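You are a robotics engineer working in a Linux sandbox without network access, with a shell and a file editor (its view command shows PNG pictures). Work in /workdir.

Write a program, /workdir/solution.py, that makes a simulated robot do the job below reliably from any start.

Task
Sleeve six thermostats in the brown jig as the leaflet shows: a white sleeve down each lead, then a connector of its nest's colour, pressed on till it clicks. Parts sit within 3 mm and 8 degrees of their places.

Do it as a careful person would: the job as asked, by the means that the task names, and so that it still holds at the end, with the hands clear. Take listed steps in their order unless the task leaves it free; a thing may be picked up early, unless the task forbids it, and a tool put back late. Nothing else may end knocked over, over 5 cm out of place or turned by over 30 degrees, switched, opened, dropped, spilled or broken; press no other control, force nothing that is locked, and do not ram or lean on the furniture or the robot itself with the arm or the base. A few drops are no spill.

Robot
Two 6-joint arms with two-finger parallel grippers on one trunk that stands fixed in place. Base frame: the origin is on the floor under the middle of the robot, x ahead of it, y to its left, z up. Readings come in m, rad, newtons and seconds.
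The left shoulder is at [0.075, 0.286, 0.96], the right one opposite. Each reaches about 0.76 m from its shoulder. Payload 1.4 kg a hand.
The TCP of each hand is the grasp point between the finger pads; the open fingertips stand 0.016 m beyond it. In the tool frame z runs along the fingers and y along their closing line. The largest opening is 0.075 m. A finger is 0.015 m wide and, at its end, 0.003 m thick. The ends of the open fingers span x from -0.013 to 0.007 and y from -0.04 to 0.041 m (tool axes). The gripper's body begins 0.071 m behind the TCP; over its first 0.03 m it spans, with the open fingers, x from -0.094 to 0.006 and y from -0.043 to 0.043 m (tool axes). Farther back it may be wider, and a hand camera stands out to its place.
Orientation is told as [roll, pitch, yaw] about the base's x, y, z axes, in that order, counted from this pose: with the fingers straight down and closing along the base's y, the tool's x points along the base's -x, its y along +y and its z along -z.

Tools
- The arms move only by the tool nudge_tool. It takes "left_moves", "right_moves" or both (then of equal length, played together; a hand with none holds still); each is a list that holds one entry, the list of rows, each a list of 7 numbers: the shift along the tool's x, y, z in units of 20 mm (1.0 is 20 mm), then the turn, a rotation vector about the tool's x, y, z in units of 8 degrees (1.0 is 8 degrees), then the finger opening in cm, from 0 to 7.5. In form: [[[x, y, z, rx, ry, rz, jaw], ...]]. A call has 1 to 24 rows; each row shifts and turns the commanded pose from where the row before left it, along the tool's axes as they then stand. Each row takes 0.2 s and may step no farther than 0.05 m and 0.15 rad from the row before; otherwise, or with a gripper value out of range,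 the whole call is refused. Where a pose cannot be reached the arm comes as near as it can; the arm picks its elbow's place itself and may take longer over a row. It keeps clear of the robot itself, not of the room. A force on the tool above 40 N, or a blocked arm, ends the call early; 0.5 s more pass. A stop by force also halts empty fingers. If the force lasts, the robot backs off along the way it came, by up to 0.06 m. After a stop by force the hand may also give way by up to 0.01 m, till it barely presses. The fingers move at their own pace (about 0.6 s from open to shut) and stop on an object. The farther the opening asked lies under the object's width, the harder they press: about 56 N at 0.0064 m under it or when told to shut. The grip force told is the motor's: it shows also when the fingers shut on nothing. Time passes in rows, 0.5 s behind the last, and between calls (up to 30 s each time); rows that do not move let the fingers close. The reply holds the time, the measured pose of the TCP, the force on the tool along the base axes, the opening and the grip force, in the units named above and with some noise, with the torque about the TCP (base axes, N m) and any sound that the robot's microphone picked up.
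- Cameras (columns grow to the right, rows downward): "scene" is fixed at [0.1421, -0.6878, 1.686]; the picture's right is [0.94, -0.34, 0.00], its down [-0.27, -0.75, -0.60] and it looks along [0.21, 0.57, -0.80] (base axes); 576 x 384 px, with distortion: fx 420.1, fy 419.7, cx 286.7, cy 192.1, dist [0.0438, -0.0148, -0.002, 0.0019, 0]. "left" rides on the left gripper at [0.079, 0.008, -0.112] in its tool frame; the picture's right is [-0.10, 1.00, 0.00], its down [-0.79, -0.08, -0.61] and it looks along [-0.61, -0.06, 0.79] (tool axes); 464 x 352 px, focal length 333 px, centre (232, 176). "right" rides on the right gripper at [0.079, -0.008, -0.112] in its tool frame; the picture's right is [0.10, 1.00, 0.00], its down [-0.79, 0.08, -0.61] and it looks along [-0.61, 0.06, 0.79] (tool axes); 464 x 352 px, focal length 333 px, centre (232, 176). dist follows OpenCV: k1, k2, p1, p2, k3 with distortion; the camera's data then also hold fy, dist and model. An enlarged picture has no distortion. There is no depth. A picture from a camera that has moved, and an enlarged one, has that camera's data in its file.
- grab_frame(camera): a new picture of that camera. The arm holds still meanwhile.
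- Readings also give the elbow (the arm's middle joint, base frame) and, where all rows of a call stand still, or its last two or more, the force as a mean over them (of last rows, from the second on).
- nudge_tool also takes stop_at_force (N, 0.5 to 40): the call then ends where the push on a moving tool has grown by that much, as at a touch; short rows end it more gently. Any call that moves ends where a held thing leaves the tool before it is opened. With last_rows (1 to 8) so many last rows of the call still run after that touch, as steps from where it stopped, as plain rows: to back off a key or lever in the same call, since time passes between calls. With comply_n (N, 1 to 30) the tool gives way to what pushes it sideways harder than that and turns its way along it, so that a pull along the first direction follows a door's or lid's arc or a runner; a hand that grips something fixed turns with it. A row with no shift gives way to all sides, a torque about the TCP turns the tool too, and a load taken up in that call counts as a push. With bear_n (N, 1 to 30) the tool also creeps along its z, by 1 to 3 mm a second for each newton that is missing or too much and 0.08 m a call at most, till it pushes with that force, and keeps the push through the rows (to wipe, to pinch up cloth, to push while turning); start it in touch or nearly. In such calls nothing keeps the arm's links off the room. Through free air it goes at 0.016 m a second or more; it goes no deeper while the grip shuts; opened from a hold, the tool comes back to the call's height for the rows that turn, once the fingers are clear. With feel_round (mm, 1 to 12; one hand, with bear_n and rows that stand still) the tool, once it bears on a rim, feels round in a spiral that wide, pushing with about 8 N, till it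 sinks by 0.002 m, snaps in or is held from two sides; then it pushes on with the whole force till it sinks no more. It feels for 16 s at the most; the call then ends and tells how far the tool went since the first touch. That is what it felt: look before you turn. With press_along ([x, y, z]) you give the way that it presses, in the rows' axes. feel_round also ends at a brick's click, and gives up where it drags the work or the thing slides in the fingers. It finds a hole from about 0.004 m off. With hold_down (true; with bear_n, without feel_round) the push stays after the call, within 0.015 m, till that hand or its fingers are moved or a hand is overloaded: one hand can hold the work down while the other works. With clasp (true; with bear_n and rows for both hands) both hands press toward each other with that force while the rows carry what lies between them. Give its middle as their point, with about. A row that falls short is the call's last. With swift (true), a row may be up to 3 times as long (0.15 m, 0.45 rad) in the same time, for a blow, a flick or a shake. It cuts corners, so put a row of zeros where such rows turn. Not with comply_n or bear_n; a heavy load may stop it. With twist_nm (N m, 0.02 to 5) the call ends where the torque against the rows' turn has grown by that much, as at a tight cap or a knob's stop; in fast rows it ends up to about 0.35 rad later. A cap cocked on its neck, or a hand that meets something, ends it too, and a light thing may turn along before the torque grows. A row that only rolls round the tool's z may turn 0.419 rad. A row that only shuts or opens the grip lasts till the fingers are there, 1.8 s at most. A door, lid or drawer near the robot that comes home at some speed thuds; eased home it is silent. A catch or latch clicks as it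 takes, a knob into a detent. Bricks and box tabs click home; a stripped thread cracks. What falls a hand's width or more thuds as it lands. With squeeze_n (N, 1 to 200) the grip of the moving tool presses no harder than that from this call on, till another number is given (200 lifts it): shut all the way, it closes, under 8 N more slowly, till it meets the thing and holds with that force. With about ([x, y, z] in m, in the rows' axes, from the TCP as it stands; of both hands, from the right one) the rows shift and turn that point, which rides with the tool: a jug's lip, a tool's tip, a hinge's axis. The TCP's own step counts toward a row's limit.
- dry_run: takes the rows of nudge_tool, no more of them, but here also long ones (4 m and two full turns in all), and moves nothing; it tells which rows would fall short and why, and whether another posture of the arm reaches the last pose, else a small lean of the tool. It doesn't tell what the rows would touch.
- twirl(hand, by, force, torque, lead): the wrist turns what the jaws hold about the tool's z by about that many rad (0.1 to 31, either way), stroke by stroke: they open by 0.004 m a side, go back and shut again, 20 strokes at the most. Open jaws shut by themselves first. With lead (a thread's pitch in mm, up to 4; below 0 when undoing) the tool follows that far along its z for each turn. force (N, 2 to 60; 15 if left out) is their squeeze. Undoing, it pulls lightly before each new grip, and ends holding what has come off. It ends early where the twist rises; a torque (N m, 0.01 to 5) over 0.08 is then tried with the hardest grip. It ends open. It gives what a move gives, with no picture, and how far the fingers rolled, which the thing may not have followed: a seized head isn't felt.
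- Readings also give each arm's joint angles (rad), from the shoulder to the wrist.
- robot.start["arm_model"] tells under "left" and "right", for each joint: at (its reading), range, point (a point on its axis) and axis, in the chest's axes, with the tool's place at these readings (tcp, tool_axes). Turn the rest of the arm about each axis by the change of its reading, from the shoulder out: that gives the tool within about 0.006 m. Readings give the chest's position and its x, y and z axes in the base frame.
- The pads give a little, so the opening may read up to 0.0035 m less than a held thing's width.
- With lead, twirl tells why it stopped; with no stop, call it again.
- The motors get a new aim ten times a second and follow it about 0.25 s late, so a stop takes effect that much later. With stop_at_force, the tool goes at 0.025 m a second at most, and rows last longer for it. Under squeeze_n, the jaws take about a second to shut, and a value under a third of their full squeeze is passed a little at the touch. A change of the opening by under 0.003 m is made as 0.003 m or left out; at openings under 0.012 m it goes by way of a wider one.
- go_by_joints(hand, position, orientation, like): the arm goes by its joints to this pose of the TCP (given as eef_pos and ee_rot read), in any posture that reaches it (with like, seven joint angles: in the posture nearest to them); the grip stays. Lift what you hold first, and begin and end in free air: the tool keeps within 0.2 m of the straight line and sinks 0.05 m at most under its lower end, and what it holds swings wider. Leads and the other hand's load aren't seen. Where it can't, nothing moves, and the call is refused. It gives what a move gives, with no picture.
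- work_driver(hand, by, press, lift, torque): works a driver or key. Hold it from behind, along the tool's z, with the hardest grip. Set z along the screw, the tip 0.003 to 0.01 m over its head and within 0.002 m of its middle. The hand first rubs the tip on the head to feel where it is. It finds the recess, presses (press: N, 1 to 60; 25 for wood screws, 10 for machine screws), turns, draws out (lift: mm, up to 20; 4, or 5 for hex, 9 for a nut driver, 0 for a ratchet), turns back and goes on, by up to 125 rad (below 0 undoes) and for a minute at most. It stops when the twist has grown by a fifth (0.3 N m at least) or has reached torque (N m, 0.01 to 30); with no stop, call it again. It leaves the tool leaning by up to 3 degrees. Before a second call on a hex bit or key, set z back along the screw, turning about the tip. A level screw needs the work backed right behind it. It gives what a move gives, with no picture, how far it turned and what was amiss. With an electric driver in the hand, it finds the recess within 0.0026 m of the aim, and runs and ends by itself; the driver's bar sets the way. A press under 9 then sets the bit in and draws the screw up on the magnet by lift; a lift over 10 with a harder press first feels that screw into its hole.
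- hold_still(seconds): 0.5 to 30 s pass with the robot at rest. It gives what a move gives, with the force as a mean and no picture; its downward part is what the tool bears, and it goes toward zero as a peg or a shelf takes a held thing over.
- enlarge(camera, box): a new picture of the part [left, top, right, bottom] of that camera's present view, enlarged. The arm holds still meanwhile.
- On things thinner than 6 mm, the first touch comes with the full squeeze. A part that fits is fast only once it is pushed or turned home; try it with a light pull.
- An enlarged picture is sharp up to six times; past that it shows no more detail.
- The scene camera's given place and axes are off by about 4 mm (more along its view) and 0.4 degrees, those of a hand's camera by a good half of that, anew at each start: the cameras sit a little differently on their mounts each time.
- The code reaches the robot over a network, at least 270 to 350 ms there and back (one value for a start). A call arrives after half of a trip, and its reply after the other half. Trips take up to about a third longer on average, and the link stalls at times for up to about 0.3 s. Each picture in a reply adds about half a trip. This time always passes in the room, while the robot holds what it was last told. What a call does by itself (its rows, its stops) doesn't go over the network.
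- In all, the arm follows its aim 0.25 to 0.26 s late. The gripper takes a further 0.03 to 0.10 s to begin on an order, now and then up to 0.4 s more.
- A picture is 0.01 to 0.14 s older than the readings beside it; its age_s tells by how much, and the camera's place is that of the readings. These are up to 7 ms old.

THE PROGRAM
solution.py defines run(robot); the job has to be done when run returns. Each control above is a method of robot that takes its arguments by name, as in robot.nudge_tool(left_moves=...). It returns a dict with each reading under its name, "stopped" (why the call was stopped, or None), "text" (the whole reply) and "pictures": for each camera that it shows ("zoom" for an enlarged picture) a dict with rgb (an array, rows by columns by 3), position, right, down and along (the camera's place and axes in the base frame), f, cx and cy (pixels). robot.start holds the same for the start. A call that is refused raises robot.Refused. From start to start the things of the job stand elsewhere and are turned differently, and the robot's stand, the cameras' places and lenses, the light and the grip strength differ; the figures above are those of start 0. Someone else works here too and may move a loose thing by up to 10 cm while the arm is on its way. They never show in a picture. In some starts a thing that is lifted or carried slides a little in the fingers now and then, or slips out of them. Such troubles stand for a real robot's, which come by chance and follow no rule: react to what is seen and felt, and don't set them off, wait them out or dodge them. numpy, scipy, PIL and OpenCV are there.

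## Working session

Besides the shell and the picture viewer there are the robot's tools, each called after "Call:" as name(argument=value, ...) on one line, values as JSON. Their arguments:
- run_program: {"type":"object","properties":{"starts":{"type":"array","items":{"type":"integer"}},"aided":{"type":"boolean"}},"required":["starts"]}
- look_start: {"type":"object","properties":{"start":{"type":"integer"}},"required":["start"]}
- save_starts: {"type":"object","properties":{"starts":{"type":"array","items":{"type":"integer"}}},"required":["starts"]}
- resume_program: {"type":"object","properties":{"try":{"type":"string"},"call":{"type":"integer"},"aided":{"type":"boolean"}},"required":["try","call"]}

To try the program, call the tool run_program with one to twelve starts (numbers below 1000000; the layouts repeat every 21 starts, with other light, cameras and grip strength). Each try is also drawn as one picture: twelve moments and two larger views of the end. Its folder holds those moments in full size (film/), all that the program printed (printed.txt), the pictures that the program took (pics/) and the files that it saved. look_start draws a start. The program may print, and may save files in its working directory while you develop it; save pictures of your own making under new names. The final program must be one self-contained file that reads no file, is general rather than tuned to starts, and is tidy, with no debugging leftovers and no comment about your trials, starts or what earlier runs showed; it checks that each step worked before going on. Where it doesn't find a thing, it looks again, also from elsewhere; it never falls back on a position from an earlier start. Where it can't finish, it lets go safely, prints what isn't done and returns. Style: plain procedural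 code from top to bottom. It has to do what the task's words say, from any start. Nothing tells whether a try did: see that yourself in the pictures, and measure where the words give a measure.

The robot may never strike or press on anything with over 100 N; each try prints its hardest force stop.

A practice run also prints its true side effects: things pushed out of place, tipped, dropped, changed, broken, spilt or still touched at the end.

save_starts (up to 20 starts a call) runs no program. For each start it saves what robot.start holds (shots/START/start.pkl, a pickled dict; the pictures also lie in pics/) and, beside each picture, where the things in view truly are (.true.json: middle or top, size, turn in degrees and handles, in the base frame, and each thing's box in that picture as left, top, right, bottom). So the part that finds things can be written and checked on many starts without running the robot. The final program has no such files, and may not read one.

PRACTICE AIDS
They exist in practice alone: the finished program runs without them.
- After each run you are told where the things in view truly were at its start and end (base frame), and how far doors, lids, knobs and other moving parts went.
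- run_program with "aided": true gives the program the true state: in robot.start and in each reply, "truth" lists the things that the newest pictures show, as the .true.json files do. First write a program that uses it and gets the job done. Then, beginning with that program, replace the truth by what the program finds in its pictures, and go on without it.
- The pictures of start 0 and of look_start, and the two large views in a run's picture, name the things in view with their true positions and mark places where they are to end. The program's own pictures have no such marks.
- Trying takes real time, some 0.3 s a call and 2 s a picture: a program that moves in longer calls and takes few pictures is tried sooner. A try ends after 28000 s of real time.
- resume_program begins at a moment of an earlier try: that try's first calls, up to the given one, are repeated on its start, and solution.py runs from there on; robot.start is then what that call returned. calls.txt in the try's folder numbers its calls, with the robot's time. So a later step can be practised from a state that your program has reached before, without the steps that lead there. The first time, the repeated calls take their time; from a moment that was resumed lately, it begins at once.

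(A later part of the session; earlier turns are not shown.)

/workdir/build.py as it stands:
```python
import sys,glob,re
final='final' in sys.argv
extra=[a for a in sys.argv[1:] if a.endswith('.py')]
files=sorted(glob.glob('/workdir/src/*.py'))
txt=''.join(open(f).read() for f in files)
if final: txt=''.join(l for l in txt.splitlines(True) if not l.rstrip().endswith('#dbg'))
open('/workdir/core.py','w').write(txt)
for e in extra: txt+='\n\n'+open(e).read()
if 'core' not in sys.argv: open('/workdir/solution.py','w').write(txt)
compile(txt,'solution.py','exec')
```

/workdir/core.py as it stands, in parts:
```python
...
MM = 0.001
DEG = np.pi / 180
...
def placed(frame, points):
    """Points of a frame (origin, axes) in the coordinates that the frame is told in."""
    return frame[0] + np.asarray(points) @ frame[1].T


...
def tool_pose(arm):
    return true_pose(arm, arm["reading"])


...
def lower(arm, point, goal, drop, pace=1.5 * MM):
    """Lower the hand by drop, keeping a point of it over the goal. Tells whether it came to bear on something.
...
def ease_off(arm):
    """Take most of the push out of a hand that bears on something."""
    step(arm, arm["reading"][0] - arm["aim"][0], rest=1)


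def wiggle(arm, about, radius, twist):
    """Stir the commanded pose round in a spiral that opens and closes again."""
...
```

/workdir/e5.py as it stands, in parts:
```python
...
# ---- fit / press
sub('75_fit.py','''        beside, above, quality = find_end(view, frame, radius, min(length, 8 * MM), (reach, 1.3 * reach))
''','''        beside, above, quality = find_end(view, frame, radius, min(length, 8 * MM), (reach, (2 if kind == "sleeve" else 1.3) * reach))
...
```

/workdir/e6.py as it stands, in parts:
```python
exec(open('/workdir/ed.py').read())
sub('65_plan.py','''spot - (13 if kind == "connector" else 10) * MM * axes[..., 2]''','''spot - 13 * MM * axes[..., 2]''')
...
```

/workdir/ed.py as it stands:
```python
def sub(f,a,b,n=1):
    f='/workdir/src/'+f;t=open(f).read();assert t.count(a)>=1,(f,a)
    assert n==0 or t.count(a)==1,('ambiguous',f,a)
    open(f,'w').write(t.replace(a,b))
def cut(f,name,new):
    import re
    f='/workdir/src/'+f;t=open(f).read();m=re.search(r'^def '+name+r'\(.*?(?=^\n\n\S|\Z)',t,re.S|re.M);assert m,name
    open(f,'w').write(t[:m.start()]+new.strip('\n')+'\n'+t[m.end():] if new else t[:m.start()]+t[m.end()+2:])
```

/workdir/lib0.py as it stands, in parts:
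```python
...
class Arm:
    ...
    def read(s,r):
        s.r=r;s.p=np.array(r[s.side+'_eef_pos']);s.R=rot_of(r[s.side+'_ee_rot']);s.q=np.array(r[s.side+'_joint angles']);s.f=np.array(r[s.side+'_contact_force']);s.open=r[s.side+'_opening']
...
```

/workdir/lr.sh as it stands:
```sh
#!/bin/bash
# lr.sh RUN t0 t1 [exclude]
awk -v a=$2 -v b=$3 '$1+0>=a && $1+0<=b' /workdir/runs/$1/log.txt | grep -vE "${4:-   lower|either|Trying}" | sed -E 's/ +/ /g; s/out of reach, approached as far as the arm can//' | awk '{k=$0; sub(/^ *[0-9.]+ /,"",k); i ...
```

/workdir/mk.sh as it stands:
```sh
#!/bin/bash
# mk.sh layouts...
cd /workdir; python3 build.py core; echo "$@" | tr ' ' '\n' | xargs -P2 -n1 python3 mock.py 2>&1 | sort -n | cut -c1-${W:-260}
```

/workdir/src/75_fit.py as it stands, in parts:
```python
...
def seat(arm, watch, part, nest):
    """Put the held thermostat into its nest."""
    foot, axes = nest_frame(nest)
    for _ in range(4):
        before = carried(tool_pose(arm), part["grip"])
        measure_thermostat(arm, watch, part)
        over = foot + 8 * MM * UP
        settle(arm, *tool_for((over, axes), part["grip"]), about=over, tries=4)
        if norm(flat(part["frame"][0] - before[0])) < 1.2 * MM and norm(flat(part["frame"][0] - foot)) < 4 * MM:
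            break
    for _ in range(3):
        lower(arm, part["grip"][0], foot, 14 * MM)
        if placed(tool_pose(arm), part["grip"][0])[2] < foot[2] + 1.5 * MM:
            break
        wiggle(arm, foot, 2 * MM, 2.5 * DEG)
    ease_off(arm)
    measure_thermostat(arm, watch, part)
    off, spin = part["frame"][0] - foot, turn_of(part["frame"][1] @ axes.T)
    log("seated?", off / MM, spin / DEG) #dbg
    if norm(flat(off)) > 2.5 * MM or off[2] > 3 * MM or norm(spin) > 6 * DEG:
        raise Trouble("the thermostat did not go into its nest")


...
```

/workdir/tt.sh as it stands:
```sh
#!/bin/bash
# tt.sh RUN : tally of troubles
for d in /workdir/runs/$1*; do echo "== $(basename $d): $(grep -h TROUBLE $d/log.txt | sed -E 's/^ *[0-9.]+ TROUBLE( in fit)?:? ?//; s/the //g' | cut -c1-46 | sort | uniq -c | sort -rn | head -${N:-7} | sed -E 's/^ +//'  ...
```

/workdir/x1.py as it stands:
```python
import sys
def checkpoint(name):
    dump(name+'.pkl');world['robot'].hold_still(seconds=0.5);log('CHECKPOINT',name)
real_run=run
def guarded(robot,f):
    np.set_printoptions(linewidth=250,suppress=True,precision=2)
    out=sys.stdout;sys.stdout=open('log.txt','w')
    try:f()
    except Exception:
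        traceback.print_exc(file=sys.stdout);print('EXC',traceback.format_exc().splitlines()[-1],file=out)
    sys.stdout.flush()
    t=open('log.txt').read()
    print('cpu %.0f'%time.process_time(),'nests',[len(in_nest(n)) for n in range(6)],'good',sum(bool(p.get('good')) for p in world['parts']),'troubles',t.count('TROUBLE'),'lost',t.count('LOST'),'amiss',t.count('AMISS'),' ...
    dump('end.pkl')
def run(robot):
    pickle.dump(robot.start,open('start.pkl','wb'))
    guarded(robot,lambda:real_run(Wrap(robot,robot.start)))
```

```bash
cd /workdir && W=150 N=16 ./lr.sh 035_start10 416 460 XXX; W=150 N=12 ./lr.sh 035_start10 750 806; cat ms.py; python3 ms.py 3 0.8 035_10:61-64 
```

```text
 416.8 thermostat [61, 62] [-0.02 -0.09 -0.31] [ 0.17 -0. -1.49] 0.89
 425.8 lower [-0.58 1.27 7.25] -1.72 [-0.3 0.6 -0.9]
 427.0 lower [0.29 0.51 7.23] -0.22 [-3.9 1.7 0.9]
 428.2 lower [0.65 0.55 6.33] 0.38 [-4.1 2.1 0.4]
 429.5 lower [ 0.73 -0.75 5.12] 0.68 [-0.1 0.9 0.3]
 430.7 lower [ 0.83 -0.44 5.02] 2.08 [ 4.3 -2.5 4.6]
 432.0 lower [ 0.71 -0.37 4.63] 3.18 [ 4.5 -1.9 8.5]
 433.2 lower [ 0.54 -0.28 3.84] 3.88 [ 2.3 -2.3 9. ]
 439.9 lower [ 1.12 -0.37 3.51] 5.08 [ 3.9 -1.3 10.4]
 441.1 lower [ 0.77 -0.17 3.12] 6.18 [ 2.5 -0.6 12.4]
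 442.4 lower [ 0.64 -0.33 2.72] 7.28 [ 1.3 0. 15.1]
 443.6 lower [ 0.74 -0.37 2.33] 8.38 [-0.6 -0.2 15.6]
 450.3 lower [ 2.61 -0.71 1.62] 9.18 [ 0.7 1.7 17. ]
 451.6 lower [ 2.32 -0.2 0.83] 9.88 [-0.8 0.4 18.9]
 452.8 lower [ 2.48 -0.38 0.05] 10.58 [ 0.2 0.6 22. ]
 454.1 lower [ 2.35 -0.54 -0.15] 11.88 [-0.1 1.6 20.9]
 750.2 held 119 [ 0.74 -0.89 1.04] 0.93
 750.2 FIT thermostat 0 0.0 24.75
 763.6 thermostat [120, 121] [ 0.94 -0.11 0.15] [ 1.26 -0.01 -2.67] 0.88
 805.5 thermostat [122, 123] [0.05 0.92 0.54] [ 4.11 0.16 -6.97] 0.88
 805.5 seated? [ 3.66 -1.18 5.53] [ 2.84 -0.57 -7.12]
 805.5 TROUBLE in fit: the thermostat did not go into its nest
# ms.py cols scale run:n run:a-b ...
import sys
exec(open('/workdir/dv.py').read())
cols=int(sys.argv[1]);sc=float(sys.argv[2]);ims=[]
for w in sys.argv[3:]:
    if ':' in w:r,w=w.split(':');r=r.replace('_','_start')
    a,b=(w.split('-')+[w])[:2]
    for k in range(int(a),int(b)+1):
        v=load(r,k);ims.append(draw(v,scale=sc*464/v['rgb'].shape[1],flip=bool(v['arm']),gain=float(np.clip(110/np.percentile(v['grey'],70),1,2)),text='%s %d %s t=%.0f'%(r[-2:],k,v['arm']['side'] if v['arm'] else 'scene',v['clock'])))
sheet(ims,cols)
```

View /workdir/pics/a.png

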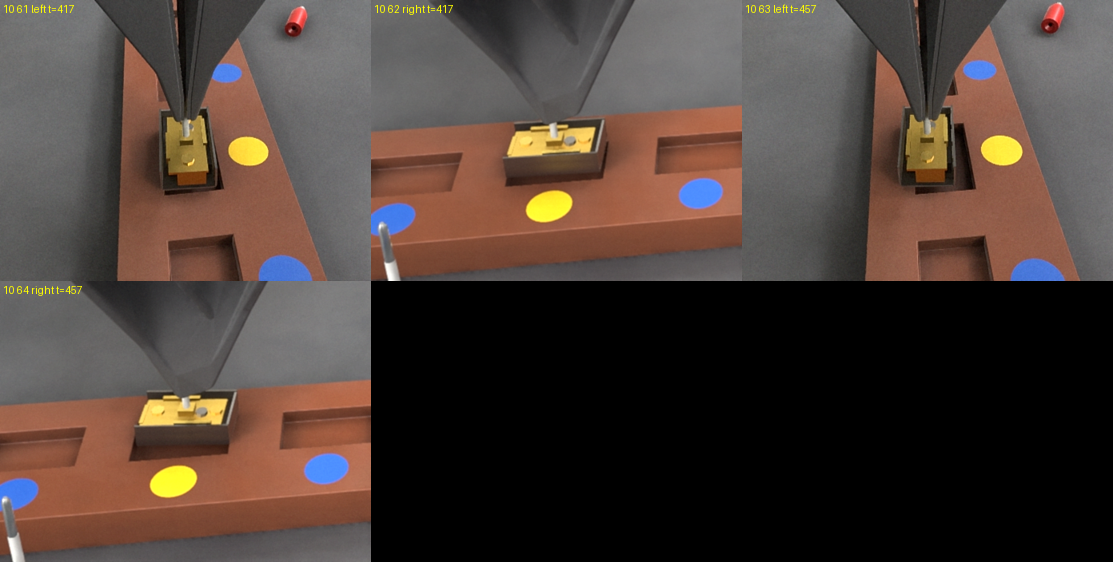

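```bash
cd /workdir && grep -n -B3 -m2 "no second camera" runs/035_start10/log.txt | cut -c1-140; grep -E "FIT|TAKE" runs/035_start10/log.txt | tail -32 | sed -E 's/ +/ /g' | cut -c1-90 | tr '\n' ';'
```

```text
2121-2410.4   line up 520 [-0.06  0.76  0.  ] 0.89
2122-2415.8 shut sleeve 4.2
2123-2418.3 FIT sleeve 4 10.58 25.04
2124:2438.1 TROUBLE in fit: no second camera can see the lead
2125-2439.4 FIT sleeve 4 11.58 25.04
2126:2447.0 TROUBLE in fit: no second camera can see the lead
2218.3 TAKE sleeve None left cost 7.79 pitch -30.0 grip [ 5.74 24.91 63.98] 16.0;2245.8 TAKE sleeve None right cost 0.56 pitch 25.0 grip [ 0. 0. 38.] 25.0;2266.9 FIT sleeve 3 0.53 25.21;2351.5 TAKE sleeve None right cost 0.93 pitch 40.0 grip [ 0. 0. 38.] 25.0;2390.1 TAKE sleeve None right cost 10.56 pitch 25.0 grip [ 0. 0. 38.] 25.0;2418.3 FIT sleeve 4 10.58 25.04;2439.4 FIT sleeve 4 11.58 25.04;2448.7 FIT sleeve 4 12.58 25.04;2457.8 FIT sleeve 4 13.58 25.04;2466.7 FIT sleeve 5 14.58 25.04;2476.2 FIT sleeve 4 14.58 25.04;2484.9 FIT sleeve 5 15.58 25.04;2493.6 FIT sleeve 4 15.58 25.04;2544.5 TAKE sleeve None right cost 0.93 pitch 40.0 grip [ 0. 0. 38.] 25.0;2570.7 FIT sleeve 1 0.47 40.51;2653.6 TAKE sleeve None right cost 10.56 pitch 25.0 grip [ 0. 0. 38.] 25.0;2702.4 TAKE sleeve None right cost 10.56 pitch 25.0 grip [ 0. 0. 38.] 25.0;2731.8 FIT sleeve 4 10.53 25.11;2751.6 FIT sleeve 4 11.53 25.11;2760.9 FIT sleeve 4 12.53 25.11;2770.3 FIT sleeve 4 13.53 25.11;2779.8 FIT sleeve 4 14.53 25.11;2789.6 FIT sleeve 5 14.53 25.11;2803.5 FIT sleeve 4 15.53 25.11;2819.1 FIT sleeve 5 15.53 25.11;3082.8 TAKE sleeve None left cost 0.08 pitch 25.0 grip [ 0. 0. 38.] 25.0;3099.8 FIT sleeve 0 0.0 25.04;3175.7 TAKE sleeve None right cost 0.12 pitch 17.5 grip [ 0. 0. 38.] 25.0;3197.8 FIT sleeve 5 0.0 17.55;3353.4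 TAKE sleeve None right cost 7.57 pitch -22.5 grip [-5.94 28.22 51.28] 16.0;3426.8 TAKE sleeve None right cost 10.01 pitch 45.0 grip [ 5.53 25.17 28.33] 10.0;3453.0 TAKE sleeve None right cost 8.77 pitch 7.5 grip [11.09 23.3 43.23] 16.0;
```

```bash
cd /workdir && cat > /tmp/e1.py <<'EOF'
exec(open('/workdir/ed.py').read())
sub('75_fit.py','''    for _ in range(3):
        lower(arm, part["grip"][0], foot, 14 * MM)
        if placed(tool_pose(arm), part["grip"][0])[2] < foot[2] + 1.5 * MM:
            break
        wiggle(arm, foot, 2 * MM, 2.5 * DEG)
    ease_off(arm)
''','''    for radius in (2 * MM, 3 * MM, 0):
        lower(arm, part["grip"][0], foot, 14 * MM)
        if not radius or placed(tool_pose(arm), part["grip"][0])[2] < foot[2] + 1.5 * MM:
            break
        wiggle(arm, foot, radius, 2.5 * DEG)
        ease_off(arm)
    ease_off(arm)
''')
EOF
python3 /tmp/e1.py && ./mk.sh 0 7 11 13 && python3 build.py x0.py x1.py
```

```text
0 nests 333333 t 1568 cpu 70 aside 5 reach 0 amiss 0 {}
7 nests 333333 t 1581 cpu 71 aside 6 reach 0 amiss 0 {}
11 nests 333333 t 1350 cpu 60 aside 2 reach 0 amiss 0 {}
13 nests 333333 t 1565 cpu 79 aside 6 reach 0 amiss 0 {}
```

Call:
run_program(starts=[1001,1002,1003,1004,1005,1006,1007,1008,1009,1010])

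```text
start 1001: the program ran to its end; ended at 2515 s after 1470 calls; force stops 0; side effects: none; picture: runs/036_start1001/film.png
truly, at the start (base frame, m): stiff-lead thermostat middle [0.578, -0.1, 0.787], turned -34.0 degrees; short sleeve middle [0.537, -0.263, 0.777], turned -90.0 degrees; stiff-lead thermostat middle [0.615, -0.008, 0.787], turned 172.0 degrees; short sleeve middle [0.537, -0.305, 0.777], turned -90.0 degrees; stiff-lead thermostat middle [0.35, 0.064, 0.787], turned -9.0 degrees; short sleeve middle [0.537, -0.347, 0.777], turned -90.0 degrees; stiff-lead thermostat middle [0.633, 0.115, 0.787], turned 166.0 degrees; short sleeve middle [0.581, -0.263, 0.777], turned -90.0 degrees; stiff-lead thermostat middle [0.395, 0.249, 0.787], turned 60.0 degrees; short sleeve middle [0.581, -0.305, 0.777], turned -90.0 degrees; stiff-lead thermostat middle [0.543, 0.173, 0.787], turned 176.0 degrees; short sleeve middle [0.581, -0.347, 0.777], turned -90.0 degrees; red connector middle [0.441, -0.235, 0.745], turned 178.0 degrees; blue connector middle [0.642, -0.111, 0.745], turned -59.0 degrees; yellow connector middle [0.624, -0.134, 0.745], turned -3.0 degrees; blue connector middle [0.535, -0.029, 0.745], turned 57.0 degrees
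truly, at the end (base frame, m): stiff-lead thermostat middle [0.486, -0.026, 0.796], turned -90.0 degrees; short sleeve middle [0.485, -0.121, 0.791], turned -127.0 degrees; stiff-lead thermostat middle [0.485, -0.121, 0.796], turned -90.0 degrees; short sleeve middle [0.485, -0.17, 0.791], turned -23.0 degrees; stiff-lead thermostat middle [0.485, 0.07, 0.796], turned -90.0 degrees; short sleeve middle [0.485, -0.074, 0.791], turned -119.0 degrees; stiff-lead thermostat middle [0.486, -0.074, 0.796], turned -90.0 degrees; short sleeve middle [0.484, 0.021, 0.791], turned -73.0 degrees; stiff-lead thermostat middle [0.485, -0.17, 0.796], turned -90.0 degrees; short sleeve middle [0.486, -0.027, 0.791], turned -44.0 degrees; stiff-lead thermostat middle [0.484, 0.022, 0.796], turned -90.0 degrees; short sleeve middle [0.485, 0.07, 0.791], turned -52.0 degrees; red connector middle [0.485, 0.07, 0.845], turned 104.0 degrees; blue connector middle [0.486, -0.074, 0.845], turned 113.0 degrees; yellow connector middle [0.485, -0.026, 0.845], turned 154.0 degrees; blue connector middle [0.484, 0.022, 0.845], turned 156.0 degrees
cpu 219 nests [3, 3, 3, 3, 3, 3] good 18 troubles 10 lost 0 amiss 1 clock 2515 aside 10

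start 1002: the program ran to its end; ended at 2352 s after 1381 calls; force stops 0; side effects: none; picture: runs/036_start1002/film.png
truly, at the start (base frame, m): stiff-lead thermostat middle [0.512, -0.122, 0.787], turned 23.0 degrees; short sleeve middle [0.229, -0.53, 0.777], turned -135.0 degrees; stiff-lead thermostat middle [0.562, -0.296, 0.787], turned -49.0 degrees; short sleeve middle [0.199, -0.56, 0.777], turned -135.0 degrees; stiff-lead thermostat middle [0.449, -0.424, 0.787], turned -83.0 degrees; short sleeve middle [0.17, -0.59, 0.777], turned -135.0 degrees; stiff-lead thermostat middle [0.618, -0.205, 0.787], turned -113.0 degrees; short sleeve middle [0.26, -0.561, 0.777], turned -135.0 degrees; stiff-lead thermostat middle [0.389, 0.007, 0.787], turned -4.0 degrees; short sleeve middle [0.231, -0.591, 0.777], turned -135.0 degrees; stiff-lead thermostat middle [0.648, -0.131, 0.787], turned -88.0 degrees; short sleeve middle [0.201, -0.621, 0.777], turned -135.0 degrees; blue connector middle [0.307, -0.574, 0.745], turned 119.0 degrees; yellow connector middle [0.352, -0.326, 0.756], turned -83.0 degrees; blue connector middle [0.119, -0.644, 0.745], turned 180.0 degrees; red connector middle [0.438, -0.474, 0.745], turned 130.0 degrees
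truly, at the end (base frame, m): stiff-lead thermostat middle [0.326, -0.359, 0.796], turned -135.0 degrees; short sleeve middle [0.395, -0.292, 0.791], turned -139.0 degrees; stiff-lead thermostat middle [0.428, -0.258, 0.796], turned -135.0 degrees; short sleeve middle [0.428, -0.259, 0.791], turned -97.0 degrees; stiff-lead thermostat middle [0.395, -0.292, 0.796], turned -135.0 degrees; short sleeve middle [0.326, -0.359, 0.791], turned -170.0 degrees; stiff-lead thermostat middle [0.259, -0.428, 0.796], turned -135.0 degrees; short sleeve middle [0.258, -0.428, 0.791], turned -100.0 degrees; stiff-lead thermostat middle [0.292, -0.395, 0.796], turned -135.0 degrees; short sleeve middle [0.36, -0.325, 0.791], turned -146.0 degrees; stiff-lead thermostat middle [0.36, -0.326, 0.796], turned -135.0 degrees; short sleeve middle [0.292, -0.394, 0.791], turned -65.0 degrees; red connector middle [0.428, -0.258, 0.845], turned 127.0 degrees; blue connector middle [0.395, -0.292, 0.845], turned 127.0 degrees; yellow connector middle [0.36, -0.326, 0.845], turned 104.0 degrees; blue connector middle [0.326, -0.359, 0.845], turned 120.0 degrees
cpu 221 nests [3, 3, 3, 3, 3, 3] good 18 troubles 12 lost 0 amiss 0 clock 2352 aside 4

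start 1003: the program ran to its end; ended at 2613 s after 1426 calls; force stops 0; side effects: none; picture: runs/036_start1003/film.png
truly, at the start (base frame, m): stiff-lead thermostat middle [0.57, 0.049, 0.787], turned -11.0 degrees; short sleeve middle [0.537, -0.313, 0.777], turned -90.0 degrees; stiff-lead thermostat middle [0.456, 0.201, 0.787], turned 62.0 degrees; short sleeve middle [0.537, -0.355, 0.777], turned -90.0 degrees; stiff-lead thermostat middle [0.541, 0.169, 0.787], turned -140.0 degrees; short sleeve middle [0.537, -0.397, 0.777], turned -90.0 degrees; stiff-lead thermostat middle [0.518, 0.267, 0.787], turned 97.0 degrees; short sleeve middle [0.581, -0.313, 0.777], turned -90.0 degrees; stiff-lead thermostat middle [0.544, 0.115, 0.787], turned 40.0 degrees; short sleeve middle [0.581, -0.355, 0.777], turned -90.0 degrees; stiff-lead thermostat middle [0.361, 0.015, 0.787], turned -40.0 degrees; short sleeve middle [0.581, -0.397, 0.777], turned -90.0 degrees; red connector middle [0.62, -0.106, 0.745], turned -132.0 degrees; blue connector middle [0.355, -0.155, 0.745], turned 125.0 degrees; yellow connector middle [0.394, -0.409, 0.745], turned 59.0 degrees; blue connector middle [0.44, -0.07, 0.745], turned 56.0 degrees
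truly, at the end (base frame, m): stiff-lead thermostat middle [0.485, 0.02, 0.796], turned -90.0 degrees; short sleeve middle [0.484, -0.124, 0.791], turned -128.0 degrees; stiff-lead thermostat middle [0.485, -0.124, 0.796], turned -90.0 degrees; short sleeve middle [0.484, -0.172, 0.791], turned -82.0 degrees; stiff-lead thermostat middle [0.486, -0.076, 0.796], turned -90.0 degrees; short sleeve middle [0.485, 0.02, 0.791], turned -48.0 degrees; stiff-lead thermostat middle [0.486, -0.22, 0.796], turned -90.0 degrees; short sleeve middle [0.486, -0.076, 0.791], turned -83.0 degrees; stiff-lead thermostat middle [0.484, -0.028, 0.796], turned -90.0 degrees; short sleeve middle [0.486, -0.22, 0.791], turned -23.0 degrees; stiff-lead thermostat middle [0.485, -0.172, 0.796], turned -90.0 degrees; short sleeve middle [0.484, -0.028, 0.791], turned -33.0 degrees; red connector middle [0.486, 0.02, 0.845], turned 90.0 degrees; blue connector middle [0.485, -0.124, 0.845], turned 157.0 degrees; yellow connector middle [0.486, -0.22, 0.845], turned 149.0 degrees; blue connector middle [0.485, -0.028, 0.845], turned -172.0 degrees
cpu 230 nests [3, 3, 3, 3, 2, 3] good 17 troubles 8 lost 0 amiss 0 clock 2613 aside 3

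start 1004: the program ran to its end; ended at 2338 s after 1439 calls; force stops 0; side effects: none; picture: runs/036_start1004/film.png
truly, at the start (base frame, m): stiff-lead thermostat middle [0.452, -0.355, 0.787], turned -80.0 degrees; short sleeve middle [0.3, -0.46, 0.777], turned -135.0 degrees; stiff-lead thermostat middle [0.725, -0.207, 0.787], turned -111.0 degrees; short sleeve middle [0.27, -0.489, 0.777], turned -135.0 degrees; stiff-lead thermostat middle [0.354, -0.1, 0.787], turned 120.0 degrees; stiff-lead thermostat middle [0.603, -0.139, 0.787], turned 138.0 degrees; short sleeve middle [0.331, -0.491, 0.777], turned -135.0 degrees; stiff-lead thermostat middle [0.486, -0.026, 0.787], turned -86.0 degrees; short sleeve middle [0.301, -0.52, 0.777], turned -135.0 degrees; stiff-lead thermostat middle [0.549, -0.056, 0.787], turned 155.0 degrees; red connector middle [0.316, -0.278, 0.745], turned 17.0 degrees; yellow connector middle [0.524, -0.34, 0.745], turned -2.0 degrees; blue connector middle [0.353, -0.265, 0.745], turned -41.0 degrees; red connector middle [0.363, -0.46, 0.745], turned -156.0 degrees; sleeving leaflet middle [0.609, -0.463, 0.873], turned -135.0 degrees
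truly, at the end (base frame, m): stiff-lead thermostat middle [0.465, -0.221, 0.796], turned -135.0 degrees; short sleeve middle [0.498, -0.187, 0.791], turned -153.0 degrees; stiff-lead thermostat middle [0.33, -0.357, 0.796], turned -135.0 degrees; short sleeve middle [0.397, -0.289, 0.791], turned -110.0 degrees; stiff-lead thermostat middle [0.498, -0.187, 0.796], turned -135.0 degrees; short sleeve middle [0.465, -0.221, 0.791], turned -150.0 degrees; stiff-lead thermostat middle [0.43, -0.255, 0.796], turned -135.0 degrees; short sleeve middle [0.431, -0.255, 0.791], turned -106.0 degrees; stiff-lead thermostat middle [0.363, -0.324, 0.796], turned -135.0 degrees; short sleeve middle [0.329, -0.357, 0.791], turned -113.0 degrees; stiff-lead thermostat middle [0.397, -0.289, 0.796], turned -135.0 degrees; short sleeve middle [0.363, -0.324, 0.791], turned -8.0 degrees; red connector middle [0.498, -0.187, 0.845], turned 164.0 degrees; blue connector middle [0.396, -0.289, 0.845], turned 143.0 degrees; yellow connector middle [0.43, -0.255, 0.845], turned 133.0 degrees; blue connector middle [0.465, -0.221, 0.845], turned 76.0 degrees
cpu 209 nests [3, 3, 3, 3, 3, 3] good 18 troubles 7 lost 0 amiss 2 clock 2338 aside 6

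start 1005: the program ran to its end; ended at 2449 s after 1390 calls; force stops 0; side effects: none; picture: runs/036_start1005/film.png
truly, at the start (base frame, m): stiff-lead thermostat middle [0.394, 0.068, 0.787], turned 154.0 degrees; short sleeve middle [0.537, -0.163, 0.777], turned -90.0 degrees; stiff-lead thermostat middle [0.574, 0.168, 0.787], turned -68.0 degrees; short sleeve middle [0.537, -0.205, 0.777], turned -90.0 degrees; stiff-lead thermostat middle [0.534, 0.282, 0.787], turned 21.0 degrees; stiff-lead thermostat middle [0.279, 0.168, 0.787], turned -65.0 degrees; stiff-lead thermostat middle [0.693, 0.373, 0.787], turned -117.0 degrees; short sleeve middle [0.581, -0.205, 0.777], turned -90.0 degrees; stiff-lead thermostat middle [0.529, 0.35, 0.787], turned 134.0 degrees; red connector middle [0.36, -0.156, 0.745], turned 148.0 degrees; blue connector middle [0.377, -0.214, 0.745], turned -135.0 degrees; yellow connector middle [0.439, -0.277, 0.745], turned 176.0 degrees; blue connector middle [0.607, 0.055, 0.745], turned 47.0 degrees; red connector middle [0.561, -0.279, 0.745], turned -144.0 degrees; yellow connector middle [0.488, -0.014, 0.755], turned -60.0 degrees
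truly, at the end (base frame, m): stiff-lead thermostat middle [0.485, 0.17, 0.796], turned -90.0 degrees; short sleeve middle [0.485, -0.022, 0.791], turned -57.0 degrees; stiff-lead thermostat middle [0.485, 0.074, 0.796], turned -90.0 degrees; short sleeve middle [0.485, 0.026, 0.791], turned -53.0 degrees; stiff-lead thermostat middle [0.484, -0.022, 0.796], turned -90.0 degrees; stiff-lead thermostat middle [0.485, -0.071, 0.796], turned -90.0 degrees; short sleeve middle [0.485, -0.071, 0.791], turned -135.0 degrees; stiff-lead thermostat middle [0.486, 0.026, 0.796], turned -90.0 degrees; short sleeve middle [0.485, 0.073, 0.791], turned -61.0 degrees; stiff-lead thermostat middle [0.486, 0.122, 0.796], turned -90.0 degrees; blue connector middle [0.485, 0.026, 0.845], turned 156.0 degrees; yellow connector middle [0.485, 0.074, 0.845], turned -172.0 degrees; blue connector middle [0.486, 0.122, 0.845], turned -154.0 degrees; red connector middle [0.485, -0.022, 0.845], turned -173.0 degrees; yellow connector middle [0.485, -0.07, 0.845], turned 180.0 degrees; ceramic spacer middle [0.455, 0.516, 0.767], turned -90.0 degrees
cpu 183 nests [3, 3, 3, 3, 3, 3] good 18 troubles 3 lost 0 amiss 1 clock 2449 aside 6

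start 1006: the program ran to its end; ended at 2273 s after 1354 calls; force stops 0; side effects: none; picture: runs/036_start1006/film.png
truly, at the start (base frame, m): stiff-lead thermostat middle [0.434, 0.179, 0.787], turned -177.0 degrees; short sleeve middle [0.537, -0.213, 0.777], turned -90.0 degrees; stiff-lead thermostat middle [0.367, 0.225, 0.787], turned -89.0 degrees; short sleeve middle [0.537, -0.255, 0.777], turned -90.0 degrees; stiff-lead thermostat middle [0.358, -0.046, 0.787], turned -176.0 degrees; short sleeve middle [0.537, -0.297, 0.777], turned -90.0 degrees; stiff-lead thermostat middle [0.372, 0.031, 0.787], turned -82.0 degrees; short sleeve middle [0.581, -0.213, 0.777], turned -90.0 degrees; stiff-lead thermostat middle [0.417, 0.073, 0.787], turned -93.0 degrees; short sleeve middle [0.581, -0.255, 0.777], turned -90.0 degrees; stiff-lead thermostat middle [0.662, 0.288, 0.787], turned 33.0 degrees; short sleeve middle [0.581, -0.297, 0.777], turned -90.0 degrees; red connector middle [0.547, -0.167, 0.745], turned 144.0 degrees; blue connector middle [0.572, 0.054, 0.745], turned 117.0 degrees; yellow connector middle [0.558, -0.389, 0.745], turned 140.0 degrees; blue connector middle [0.483, -0.073, 0.753], turned 1.0 degrees
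truly, at the end (base frame, m): stiff-lead thermostat middle [0.486, 0.121, 0.796], turned -90.0 degrees; short sleeve middle [0.486, -0.072, 0.791], turned -32.0 degrees; stiff-lead thermostat middle [0.486, -0.071, 0.796], turned -90.0 degrees; short sleeve middle [0.484, -0.024, 0.791], turned -23.0 degrees; stiff-lead thermostat middle [0.485, -0.024, 0.796], turned -90.0 degrees; short sleeve middle [0.486, 0.072, 0.791], turned -52.0 degrees; stiff-lead thermostat middle [0.485, 0.072, 0.796], turned -90.0 degrees; short sleeve middle [0.485, -0.119, 0.791], turned -20.0 degrees; stiff-lead thermostat middle [0.485, 0.024, 0.796], turned -91.0 degrees; short sleeve middle [0.485, 0.024, 0.791], turned -48.0 degrees; stiff-lead thermostat middle [0.486, -0.119, 0.796], turned -90.0 degrees; short sleeve middle [0.486, 0.12, 0.791], turned -52.0 degrees; red connector middle [0.485, 0.121, 0.845], turned 162.0 degrees; blue connector middle [0.485, 0.072, 0.845], turned 94.0 degrees; yellow connector middle [0.486, -0.12, 0.845], turned 174.0 degrees; blue connector middle [0.485, -0.024, 0.845], turned -114.0 degrees
cpu 175 nests [3, 3, 3, 3, 3, 3] good 18 troubles 1 lost 0 amiss 1 clock 2273 aside 7

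start 1007: the program ran to its end; ended at 2185 s after 1261 calls; force stops 0; side effects: none; picture: runs/036_start1007/film.png
truly, at the start (base frame, m): stiff-lead thermostat middle [0.503, 0.304, 0.787], turned -178.0 degrees; stiff-lead thermostat middle [0.36, 0.331, 0.787], turned 175.0 degrees; short sleeve middle [0.537, -0.205, 0.777], turned -90.0 degrees; stiff-lead thermostat middle [0.309, 0.06, 0.787], turned -16.0 degrees; short sleeve middle [0.537, -0.247, 0.777], turned -90.0 degrees; stiff-lead thermostat middle [0.6, 0.002, 0.787], turned -10.0 degrees; stiff-lead thermostat middle [0.568, 0.415, 0.787], turned -153.0 degrees; stiff-lead thermostat middle [0.577, 0.295, 0.787], turned -91.0 degrees; red connector middle [0.396, -0.147, 0.745], turned -15.0 degrees; blue connector middle [0.465, 0.045, 0.759], turned 17.0 degrees; yellow connector middle [0.399, 0.017, 0.745], turned 96.0 degrees; blue connector middle [0.492, -0.091, 0.759], turned 163.0 degrees; red connector middle [0.65, -0.292, 0.745], turned -123.0 degrees; yellow connector middle [0.627, -0.165, 0.745], turned -175.0 degrees
truly, at the end (base frame, m): stiff-lead thermostat middle [0.486, 0.17, 0.796], turned -90.0 degrees; stiff-lead thermostat middle [0.485, 0.075, 0.796], turned -90.0 degrees; short sleeve middle [0.484, -0.07, 0.791], turned -22.0 degrees; stiff-lead thermostat middle [0.485, 0.026, 0.796], turned -90.0 degrees; stiff-lead thermostat middle [0.486, -0.022, 0.796], turned -90.0 degrees; short sleeve middle [0.486, -0.023, 0.791], turned -35.0 degrees; stiff-lead thermostat middle [0.485, -0.071, 0.796], turned -90.0 degrees; stiff-lead thermostat middle [0.486, 0.123, 0.796], turned -90.0 degrees; red connector middle [0.485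, -0.022, 0.845], turned 144.0 degrees; yellow connector middle [0.485, -0.07, 0.845], turned -179.0 degrees; ceramic spacer middle [0.455, 0.516, 0.767], turned -90.0 degrees; ceramic spacer middle [0.455, 0.56, 0.767], turned -90.0 degrees; ceramic spacer middle [0.455, 0.604, 0.767], turned -90.0 degrees; red stop ring middle [0.503, 0.516, 0.766], turned -90.0 degrees; washer middle [0.503, 0.604, 0.765], turned -90.0 degrees; adjusting spindle middle [0.551, 0.516, 0.768], turned -90.0 degrees
cpu 162 nests [3, 3, 3, 3, 3, 3] good 18 troubles 0 lost 0 amiss 1 clock 2184 aside 3

start 1008: the program ran to its end; ended at 2295 s after 1321 calls; force stops 0; side effects: none; picture: runs/036_start1008/film.png
truly, at the start (base frame, m): stiff-lead thermostat middle [0.552, -0.102, 0.787], turned 48.0 degrees; short sleeve middle [0.537, -0.213, 0.777], turned -90.0 degrees; stiff-lead thermostat middle [0.636, 0.177, 0.787], turned -151.0 degrees; short sleeve middle [0.537, -0.255, 0.777], turned -90.0 degrees; stiff-lead thermostat middle [0.387, -0.083, 0.787], turned -96.0 degrees; short sleeve middle [0.537, -0.297, 0.777], turned -90.0 degrees; stiff-lead thermostat middle [0.323, 0.098, 0.787], turned -108.0 degrees; short sleeve middle [0.581, -0.213, 0.777], turned -90.0 degrees; stiff-lead thermostat middle [0.283, 0.157, 0.787], turned 101.0 degrees; short sleeve middle [0.581, -0.255, 0.777], turned -90.0 degrees; stiff-lead thermostat middle [0.387, 0.212, 0.787], turned 1.0 degrees; short sleeve middle [0.581, -0.297, 0.777], turned -90.0 degrees; red connector middle [0.636, -0.335, 0.745], turned 13.0 degrees; blue connector middle [0.629, -0.056, 0.745], turned 39.0 degrees; yellow connector middle [0.362, 0.027, 0.745], turned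 59.0 degrees; blue connector middle [0.556, -0.349, 0.745], turned -8.0 degrees
truly, at the end (base frame, m): stiff-lead thermostat middle [0.486, -0.12, 0.796], turned -90.0 degrees; short sleeve middle [0.484, -0.071, 0.791], turned -22.0 degrees; stiff-lead thermostat middle [0.486, 0.073, 0.796], turned -90.0 degrees; short sleeve middle [0.485, 0.023, 0.791], turned -47.0 degrees; stiff-lead thermostat middle [0.485, 0.119, 0.796], turned -90.0 degrees; short sleeve middle [0.486, 0.073, 0.791], turned -50.0 degrees; stiff-lead thermostat middle [0.485, -0.024, 0.796], turned -90.0 degrees; short sleeve middle [0.484, -0.024, 0.791], turned -46.0 degrees; stiff-lead thermostat middle [0.484, -0.072, 0.796], turned -90.0 degrees; short sleeve middle [0.485, -0.119, 0.791], turned -25.0 degrees; stiff-lead thermostat middle [0.486, 0.024, 0.796], turned -90.0 degrees; short sleeve middle [0.485, 0.12, 0.791], turned -62.0 degrees; red connector middle [0.484, -0.072, 0.845], turned 179.0 degrees; blue connector middle [0.485, 0.073, 0.845], turned 160.0 degrees; yellow connector middle [0.485, 0.024, 0.845], turned 104.0 degrees; blue connector middle [0.485, -0.024, 0.845], turned 153.0 degrees
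cpu 183 nests [3, 3, 3, 3, 3, 3] good 18 troubles 1 lost 0 amiss 1 clock 2295 aside 5

start 1009: the program ran to its end; ended at 2312 s after 1307 calls; force stops 0; side effects: none; picture: runs/036_start1009/film.png
truly, at the start (base frame, m): stiff-lead thermostat middle [0.777, 0.181, 0.787], turned 100.0 degrees; short sleeve middle [0.537, -0.263, 0.777], turned -90.0 degrees; stiff-lead thermostat middle [0.583, 0.187, 0.787], turned -8.0 degrees; short sleeve middle [0.537, -0.305, 0.777], turned -90.0 degrees; stiff-lead thermostat middle [0.556, 0.108, 0.787], turned 105.0 degrees; short sleeve middle [0.537, -0.347, 0.777], turned -90.0 degrees; stiff-lead thermostat middle [0.539, -0.15, 0.787], turned 79.0 degrees; short sleeve middle [0.581, -0.263, 0.777], turned -90.0 degrees; stiff-lead thermostat middle [0.628, 0.13, 0.787], turned -2.0 degrees; short sleeve middle [0.581, -0.305, 0.777], turned -90.0 degrees; stiff-lead thermostat middle [0.589, -0.04, 0.787], turned 15.0 degrees; short sleeve middle [0.581, -0.347, 0.777], turned -90.0 degrees; red connector middle [0.42, -0.44, 0.745], turned 118.0 degrees; blue connector middle [0.564, -0.083, 0.745], turned 14.0 degrees; yellow connector middle [0.488, -0.114, 0.755], turned 142.0 degrees; blue connector middle [0.457, -0.235, 0.744], turned 95.0 degrees
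truly, at the end (base frame, m): stiff-lead thermostat middle [0.486, -0.122, 0.796], turned -90.0 degrees; short sleeve middle [0.486, -0.17, 0.791], turned -35.0 degrees; stiff-lead thermostat middle [0.485, 0.022, 0.796], turned -90.0 degrees; short sleeve middle [0.484, 0.022, 0.791], turned -67.0 degrees; stiff-lead thermostat middle [0.486, 0.07, 0.796], turned -90.0 degrees; short sleeve middle [0.485, -0.073, 0.791], turned -46.0 degrees; stiff-lead thermostat middle [0.485, -0.073, 0.796], turned -90.0 degrees; short sleeve middle [0.486, -0.123, 0.791], turned -106.0 degrees; stiff-lead thermostat middle [0.486, -0.171, 0.796], turned -90.0 degrees; short sleeve middle [0.484, -0.026, 0.791], turned -22.0 degrees; stiff-lead thermostat middle [0.484, -0.025, 0.796], turned -90.0 degrees; short sleeve middle [0.486, 0.069, 0.791], turned -53.0 degrees; red connector middle [0.485, 0.07, 0.845], turned 154.0 degrees; blue connector middle [0.485, 0.022, 0.845], turned -115.0 degrees; yellow connector middle [0.485, -0.17, 0.845], turned 104.0 degrees; blue connector middle [0.485, -0.073, 0.845], turned 180.0 degrees
cpu 181 nests [3, 3, 3, 3, 3, 3] good 18 troubles 0 lost 0 amiss 1 clock 2312 aside 6

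start 1010: the program ran to its end; ended at 2037 s after 1249 calls; force stops 0; side effects: none; picture: runs/036_start1010/film.png
truly, at the start (base frame, m): stiff-lead thermostat middle [0.469, 0.213, 0.787], turned -51.0 degrees; short sleeve middle [0.537, -0.213, 0.777], turned -90.0 degrees; stiff-lead thermostat middle [0.554, 0.103, 0.787], turned 153.0 degrees; stiff-lead thermostat middle [0.558, -0.068, 0.787], turned 0.0 degrees; stiff-lead thermostat middle [0.588, 0.231, 0.787], turned -131.0 degrees; short sleeve middle [0.581, -0.213, 0.777], turned -90.0 degrees; short sleeve middle [0.581, -0.255, 0.777], turned -90.0 degrees; stiff-lead thermostat middle [0.357, 0.28, 0.787], turned 65.0 degrees; short sleeve middle [0.581, -0.297, 0.777], turned -90.0 degrees; red connector middle [0.401, -0.012, 0.745], turned 156.0 degrees; blue connector middle [0.457, -0.028, 0.759], turned 146.0 degrees; yellow connector middle [0.425, 0.018, 0.745], turned 133.0 degrees; blue connector middle [0.628, -0.265, 0.745], turned 72.0 degrees; red connector middle [0.519, -0.395, 0.745], turned -171.0 degrees; yellow connector middle [0.377, -0.025, 0.745], turned -61.0 degrees
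truly, at the end (base frame, m): stiff-lead thermostat middle [0.485, 0.12, 0.796], turned -90.0 degrees; short sleeve middle [0.486, -0.025, 0.791], turned -132.0 degrees; stiff-lead thermostat middle [0.485, 0.024, 0.796], turned -90.0 degrees; short sleeve middle [0.486, 0.024, 0.791], turned -42.0 degrees; stiff-lead thermostat middle [0.486, -0.119, 0.796], turned -90.0 degrees; short sleeve middle [0.486, 0.072, 0.791], turned -51.0 degrees; stiff-lead thermostat middle [0.485, -0.072, 0.796], turned -90.0 degrees; short sleeve middle [0.485, -0.119, 0.791], turned -52.0 degrees; stiff-lead thermostat middle [0.485, 0.072, 0.796], turned -90.0 degrees; short sleeve middle [0.486, -0.072, 0.791], turned -50.0 degrees; stiff-lead thermostat middle [0.486, -0.024, 0.796], turned -90.0 degrees; short sleeve middle [0.485, 0.12, 0.791], turned -59.0 degrees; red connector middle [0.485, 0.12, 0.845], turned 179.0 degrees; blue connector middle [0.485, 0.072, 0.845], turned 165.0 degrees; yellow connector middle [0.485, 0.024, 0.845], turned 171.0 degrees; blue connector middle [0.485, -0.024, 0.845], turned -170.0 degrees
cpu 165 nests [3, 3, 3, 3, 3, 3] good 18 troubles 2 lost 0 amiss 1 clock 2037 aside 3
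```

```bash
cd /workdir && N=9 ./tt.sh 036; grep -H -B4 AMISS runs/036*/log.txt | grep -E "verify|AMISS" | sed -E 's#runs/036_start##; s#/log.txt##; s/ +/ /g' | cut -c1-120
```

```text
== 036_start1001: 4 thermostat in hand could not be made out;3 thermostat could not be fitted;2 a connector is no longer where it was;1 connector is not between fingers;
== 036_start1002: 4 no free way for right arm;3 thermostat in hand could not be made out;3 sleeve did not go onto lead;1 thermostat did not go into its nest;1 thermostat could not be fitted;
== 036_start1003: 6 connector lies otherwise than was thought;1 sleeve did not go onto lead;1 a connector does not show where it should;
== 036_start1004: 4 thermostat in hand could not be made out;2 end of sleeve does not show;1 thermostat could not be fitted;
== 036_start1005: 2 sleeve did not go onto lead;1 connector lies otherwise than was thought;
== 036_start1006: 1 left arm did not get to its goal;
== 036_start1007: 
== 036_start1008: 1 thermostat did not go into its nest;
== 036_start1009: 
== 036_start1010: 1 sleeve did not go onto lead;1 a connector is no longer where it was;
1001-2325.3 verify connector 332 [ 0.42 -0.36 5.44] 0.0 0.96 False
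1001-2329.8 verify connector 334 [ 0.05 -0.69 5.54] 0.0 0.97 False
1001-2344.5 verify connector 336 [-0.14 -0.13 5.63] 0.0 0.97 False
1001:2344.5 AMISS connector 3 [np.False_, np.False_, np.False_]
1004-1466.8 verify sleeve 228 0.52 0.89
1004-1481.8 verify sleeve 230 0.38 0.87
1004-1486.2 verify sleeve 232 0.41 0.91
1004:1486.2 AMISS sleeve 4 [None, None, None]
1004-2261.8 verify connector 370 [-0.35 0.56 4.9 ] 0.0 0.93 False
1004-2275.8 verify connector 372 [-0.04 -0.16 4.22] 0.0 0.94 False
1004-2280.4 verify connector 374 [-0.29 -0.18 5.19] 0.0 0.93 False
1004:2280.4 AMISS connector 5 [np.False_, np.False_, np.False_]
1005-1656.7 verify connector 224 [0.58 0.87 6.18] 0.0 0.94 False
1005-1668.8 verify connector 226 [-0.24 1.17 7.06] 0.0 0.98 False
1005-1675.0 verify connector 228 [-0.47 -0.1 6.08] 0.0 0.94 False
1005:1675.0 AMISS connector 1 [np.False_, np.False_, np.False_]
1006-1952.1 verify connector 268 [ 0.55 -0.89 4.1 ] 0.0 0.93 False
1006-1957.0 verify connector 270 [-0.3 -1.25 4.93] 0.0 0.95 False
1006-1963.0 verify connector 272 [-0.6 0.15 5.16] 0.0 0.96 False
1006:1963.0 AMISS connector 4 [np.False_, np.False_, np.False_]
1007-1852.5 verify connector 261 [-1.63 -1.52 6.15] 0.0 0.95 False
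1007-1862.7 verify connector 263 [0.02 0.34 6.39] 0.0 0.96 False
1007-1877.0 verify connector 265 [-0.29 0.26 4.77] 0.0 0.97 False
1007:1877.0 AMISS connector 3 [np.False_, np.False_, np.False_]
1008-1769.4 verify connector 245 [ 0.07 -0.24 4.05] 0.0 0.93 False
1008-1774.3 verify connector 247 [-0.13 0.07 4.05] 0.0 0.94 False
1008-1780.4 verify connector 249 [-0.06 -0.13 5.94] 0.0 0.92 False
1008:1780.4 AMISS connector 5 [np.False_, np.False_, np.False_]
1009-1586.7 verify connector 211 [-0.57 0.12 6.3 ] 0.0 0.95 False
1009-1591.8 verify connector 213 [ 0.16 -0.24 6.44] 0.0 0.89 False
1009-1596.7 verify connector 215 [-0.13 -0.54 6.7 ] 0.0 0.86 False
1009:1596.7 AMISS connector 2 [np.False_, np.False_, np.False_]
1010-1450.1 verify connector 215 [0.61 0.3 2.5 ] 0.0 0.95 False
1010-1454.8 verify connector 217 [0.54 1.73 2.61] 0.0 0.96 False
1010-1459.6 verify connector 219 [-0.68 1.32 2.66] 0.0 0.96 False
1010:1459.6 AMISS connector 0 [np.False_, np.False_, np.False_]
```

```bash
cd /workdir && grep -E "TROUBLE|DROPPED|SEARCH|STRAY|TAKE conn|ASIDE|VERIFIED conn|AMISS|gone|LOST|examined conn|Not done" runs/036_start1003/log.txt | sed -E 's/ +/ /g' | cut -c1-110 | head -60
```

```text
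 104.4 examined connector red [ 521.16 -182.81 744.5 ] 7.77 0.0 0.92
 118.8 examined connector red [ 519.19 -183.23 744.5 ] 7.95 0.0 0.96
 118.8 TAKE connector red right cost 0.61 pitch 7.5 grip [-12.78 0. 13.8 ] 20.0
 128.2 TROUBLE: the connector lies otherwise than was thought
 133.1 examined connector red [ 520.86 -183.97 750. ] -1.68 1.0 0.82
 147.9 examined connector blue [437.67 -70.84 744.5 ] 56.26 0.0 0.98
 158.8 examined connector blue [437.77 -70.37 744.5 ] 56.55 0.0 0.97
 158.8 TAKE connector blue right cost 2.6 pitch 22.5 grip [-13.46 0. 1.03] 14.0
 185.6 ASIDE connector [369.22 -88.39 747.5 ]
 214.4 examined connector blue [ 356.05 -156.14 744.5 ] 124.86 0.0 0.95
 219.1 examined connector yellow [ 348.62 -247.18 744.5 ] -29.31 -0.0 0.93
 224.7 examined connector red [ 621.93 -102.27 744.5 ] -131.71 -0.0 0.97
 228.5 examined connector red [ 621.77 -101.08 744.5 ] -131.74 -0.0 0.97
 228.5 TAKE connector red right cost 1.7 pitch 37.5 grip [12.95 -0. 23.41] 20.0
 262.6 ASIDE connector [303.98 -25.11 747.5 ]
 777.6 ASIDE thermostat [402.98 146.8 740. ]
1387.9 TROUBLE in fit: the sleeve did not go onto the lead
1465.5 examined connector red [ 519.16 -183.69 744.5 ] 7.43 0.0 0.97
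1472.2 TROUBLE: a connector does not show where it should
1477.2 examined connector blue [370.59 -79.32 744.5 ] 94.53 0.0 0.95
1477.2 TAKE connector blue right cost 0.0 pitch -15.0 grip [-13.01 0. 18.86] 20.0
1574.5 VERIFIED connector 1 [np.True_]
1580.4 examined connector blue [ 355.75 -156.49 744.5 ] 124.85 0.0 0.96
1580.4 TAKE connector blue right cost 0.0 pitch -15.0 grip [-13.01 -0. 18.86] 20.0
1672.0 VERIFIED connector 3 [np.True_]
1677.8 examined connector yellow [ 348.07 -247.54 744.5 ] -29.58 -0.0 0.97
1677.8 TAKE connector yellow right cost 0.0 pitch -15.0 grip [13.01 -0. 18.86] 20.0
1767.5 VERIFIED connector 2 [np.True_]
1779.4 examined connector red [303.6 -27.03 744.5 ] -101.57 -0.0 0.95
1794.5 examined connector red [303.01 -30.24 744.5 ] -102.23 -0.0 0.94
1794.5 TAKE connector red left cost 0.08 pitch -15.0 grip [13.01 -0. 18.86] 20.0
1885.6 VERIFIED connector 0 [np.True_]
1894.3 examined connector yellow [ 392.56 -410.37 744.5 ] 59.29 0.0 0.98
1894.3 TAKE connector yellow right cost 0.3 pitch -7.5 grip [-12.65 -0. 17.2 ] 20.0
1981.2 VERIFIED connector 5 [np.True_]
1998.5 examined connector red [ 519.15 -183.22 744.5 ] 7.76 0.0 0.96
1998.5 TAKE connector red right cost 2.38 pitch 7.5 grip [-12.78 -0. 13.8 ] 20.0
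2009.2 TROUBLE: the connector lies otherwise than was thought
2022.0 examined connector red [ 522.44 -181.65 744.5 ] 7.97 0.0 0.85
2043.0 examined connector red [ 519.46 -182.7 744.5 ] 7.34 0.0 0.95
2043.0 TAKE connector red right cost 3.83 pitch 7.5 grip [-12.78 -0. 13.8 ] 20.0
2053.5 TROUBLE: the connector lies otherwise than was thought
2066.2 examined connector red [ 522.45 -181.56 744.5 ] 8.51 0.0 0.85
2087.3 examined connector red [ 519.6 -183.31 744.5 ] 7.38 0.0 0.94
2087.3 TAKE connector red right cost 5.31 pitch 7.5 grip [-12.78 -0. 13.8 ] 20.0
2099.1 TROUBLE: the connector lies otherwise than was thought
2113.9 examined connector red [ 522.85 -182.5 744.5 ] 8.01 0.0 0.83
2134.8 examined connector red [ 519.85 -182.17 744.5 ] 7.58 0.0 0.95
2134.8 TAKE connector red right cost 6.8 pitch 7.5 grip [-12.78 0. 13.8 ] 20.0
2145.7 TROUBLE: the connector lies otherwise than was thought
2158.3 examined connector red [ 522.63 -182.11 744.5 ] 7.78 0.0 0.85
2179.3 examined connector red [ 519.66 -182.8 744.5 ] 7.09 0.0 0.95
2179.3 TAKE connector red right cost 8.08 pitch 7.5 grip [-15.39 -6.85 13.8 ] 20.0
2193.3 TROUBLE: the connector lies otherwise than was thought
2198.4 examined connector red [ 519.79 -184.85 750. ] 4.11 -1.0 0.84
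2198.4 SEARCH connector
2328.7 SEARCH connector
2451.4 SEARCH connector
2578.0 VERIFIED connector 0 [np.True_]
2581.9 VERIFIED connector 1 [np.True_]
```

```bash
cd /workdir && W=150 ./lr.sh 036_start1003 100 134 XXX;W=150 ./lr.sh 036_start1003 1995 2023 XXX;
```

```text
 104.4 either [24] connector [0.92 0.92] [1.07 0.92]
 104.4 examined connector red [ 521.16 -182.81 744.5 ] 7.77 0.0 0.92
 118.8 either [28] connector [0.96 0.94] [1.11 0.94]
 118.8 examined connector red [ 519.19 -183.23 744.5 ] 7.95 0.0 0.96
 118.8 TAKE connector red right cost 0.61 pitch 7.5 grip [-12.78 0. 13.8 ] 20.0
 128.2 either [31] connector [0.64 0.69] [0.65 0.69]
 128.2 line up 31 [23.25 1.4 2.17] 0.69
 128.2 TROUBLE: the connector lies otherwise than was thought
 133.1 either [33] connector [0.82 0.9 ] [0.97 0.95]
 133.1 examined connector red [ 520.86 -183.97 750. ] -1.68 1.0 0.82
1998.5 either [296] connector [0.96 0.94] [1.11 0.94]
1998.5 examined connector red [ 519.15 -183.22 744.5 ] 7.76 0.0 0.96
1998.5 TAKE connector red right cost 2.38 pitch 7.5 grip [-12.78 -0. 13.8 ] 20.0
2009.2 either [299] connector [0.66 0.7 ] [0.66 0.7 ]
2009.2 line up 299 [22.57 3.32 1.98] 0.7
2009.2 TROUBLE: the connector lies otherwise than was thought
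2022.0 either [301] connector [0.85 0.87] [1. 0.87]
2022.0 examined connector red [ 522.44 -181.65 744.5 ] 7.97 0.0 0.85
```

```bash
cd /workdir && python3 ms.py 3 0.75 036_1003:28 31 33 299 301 30
```

```text
(no output)
```

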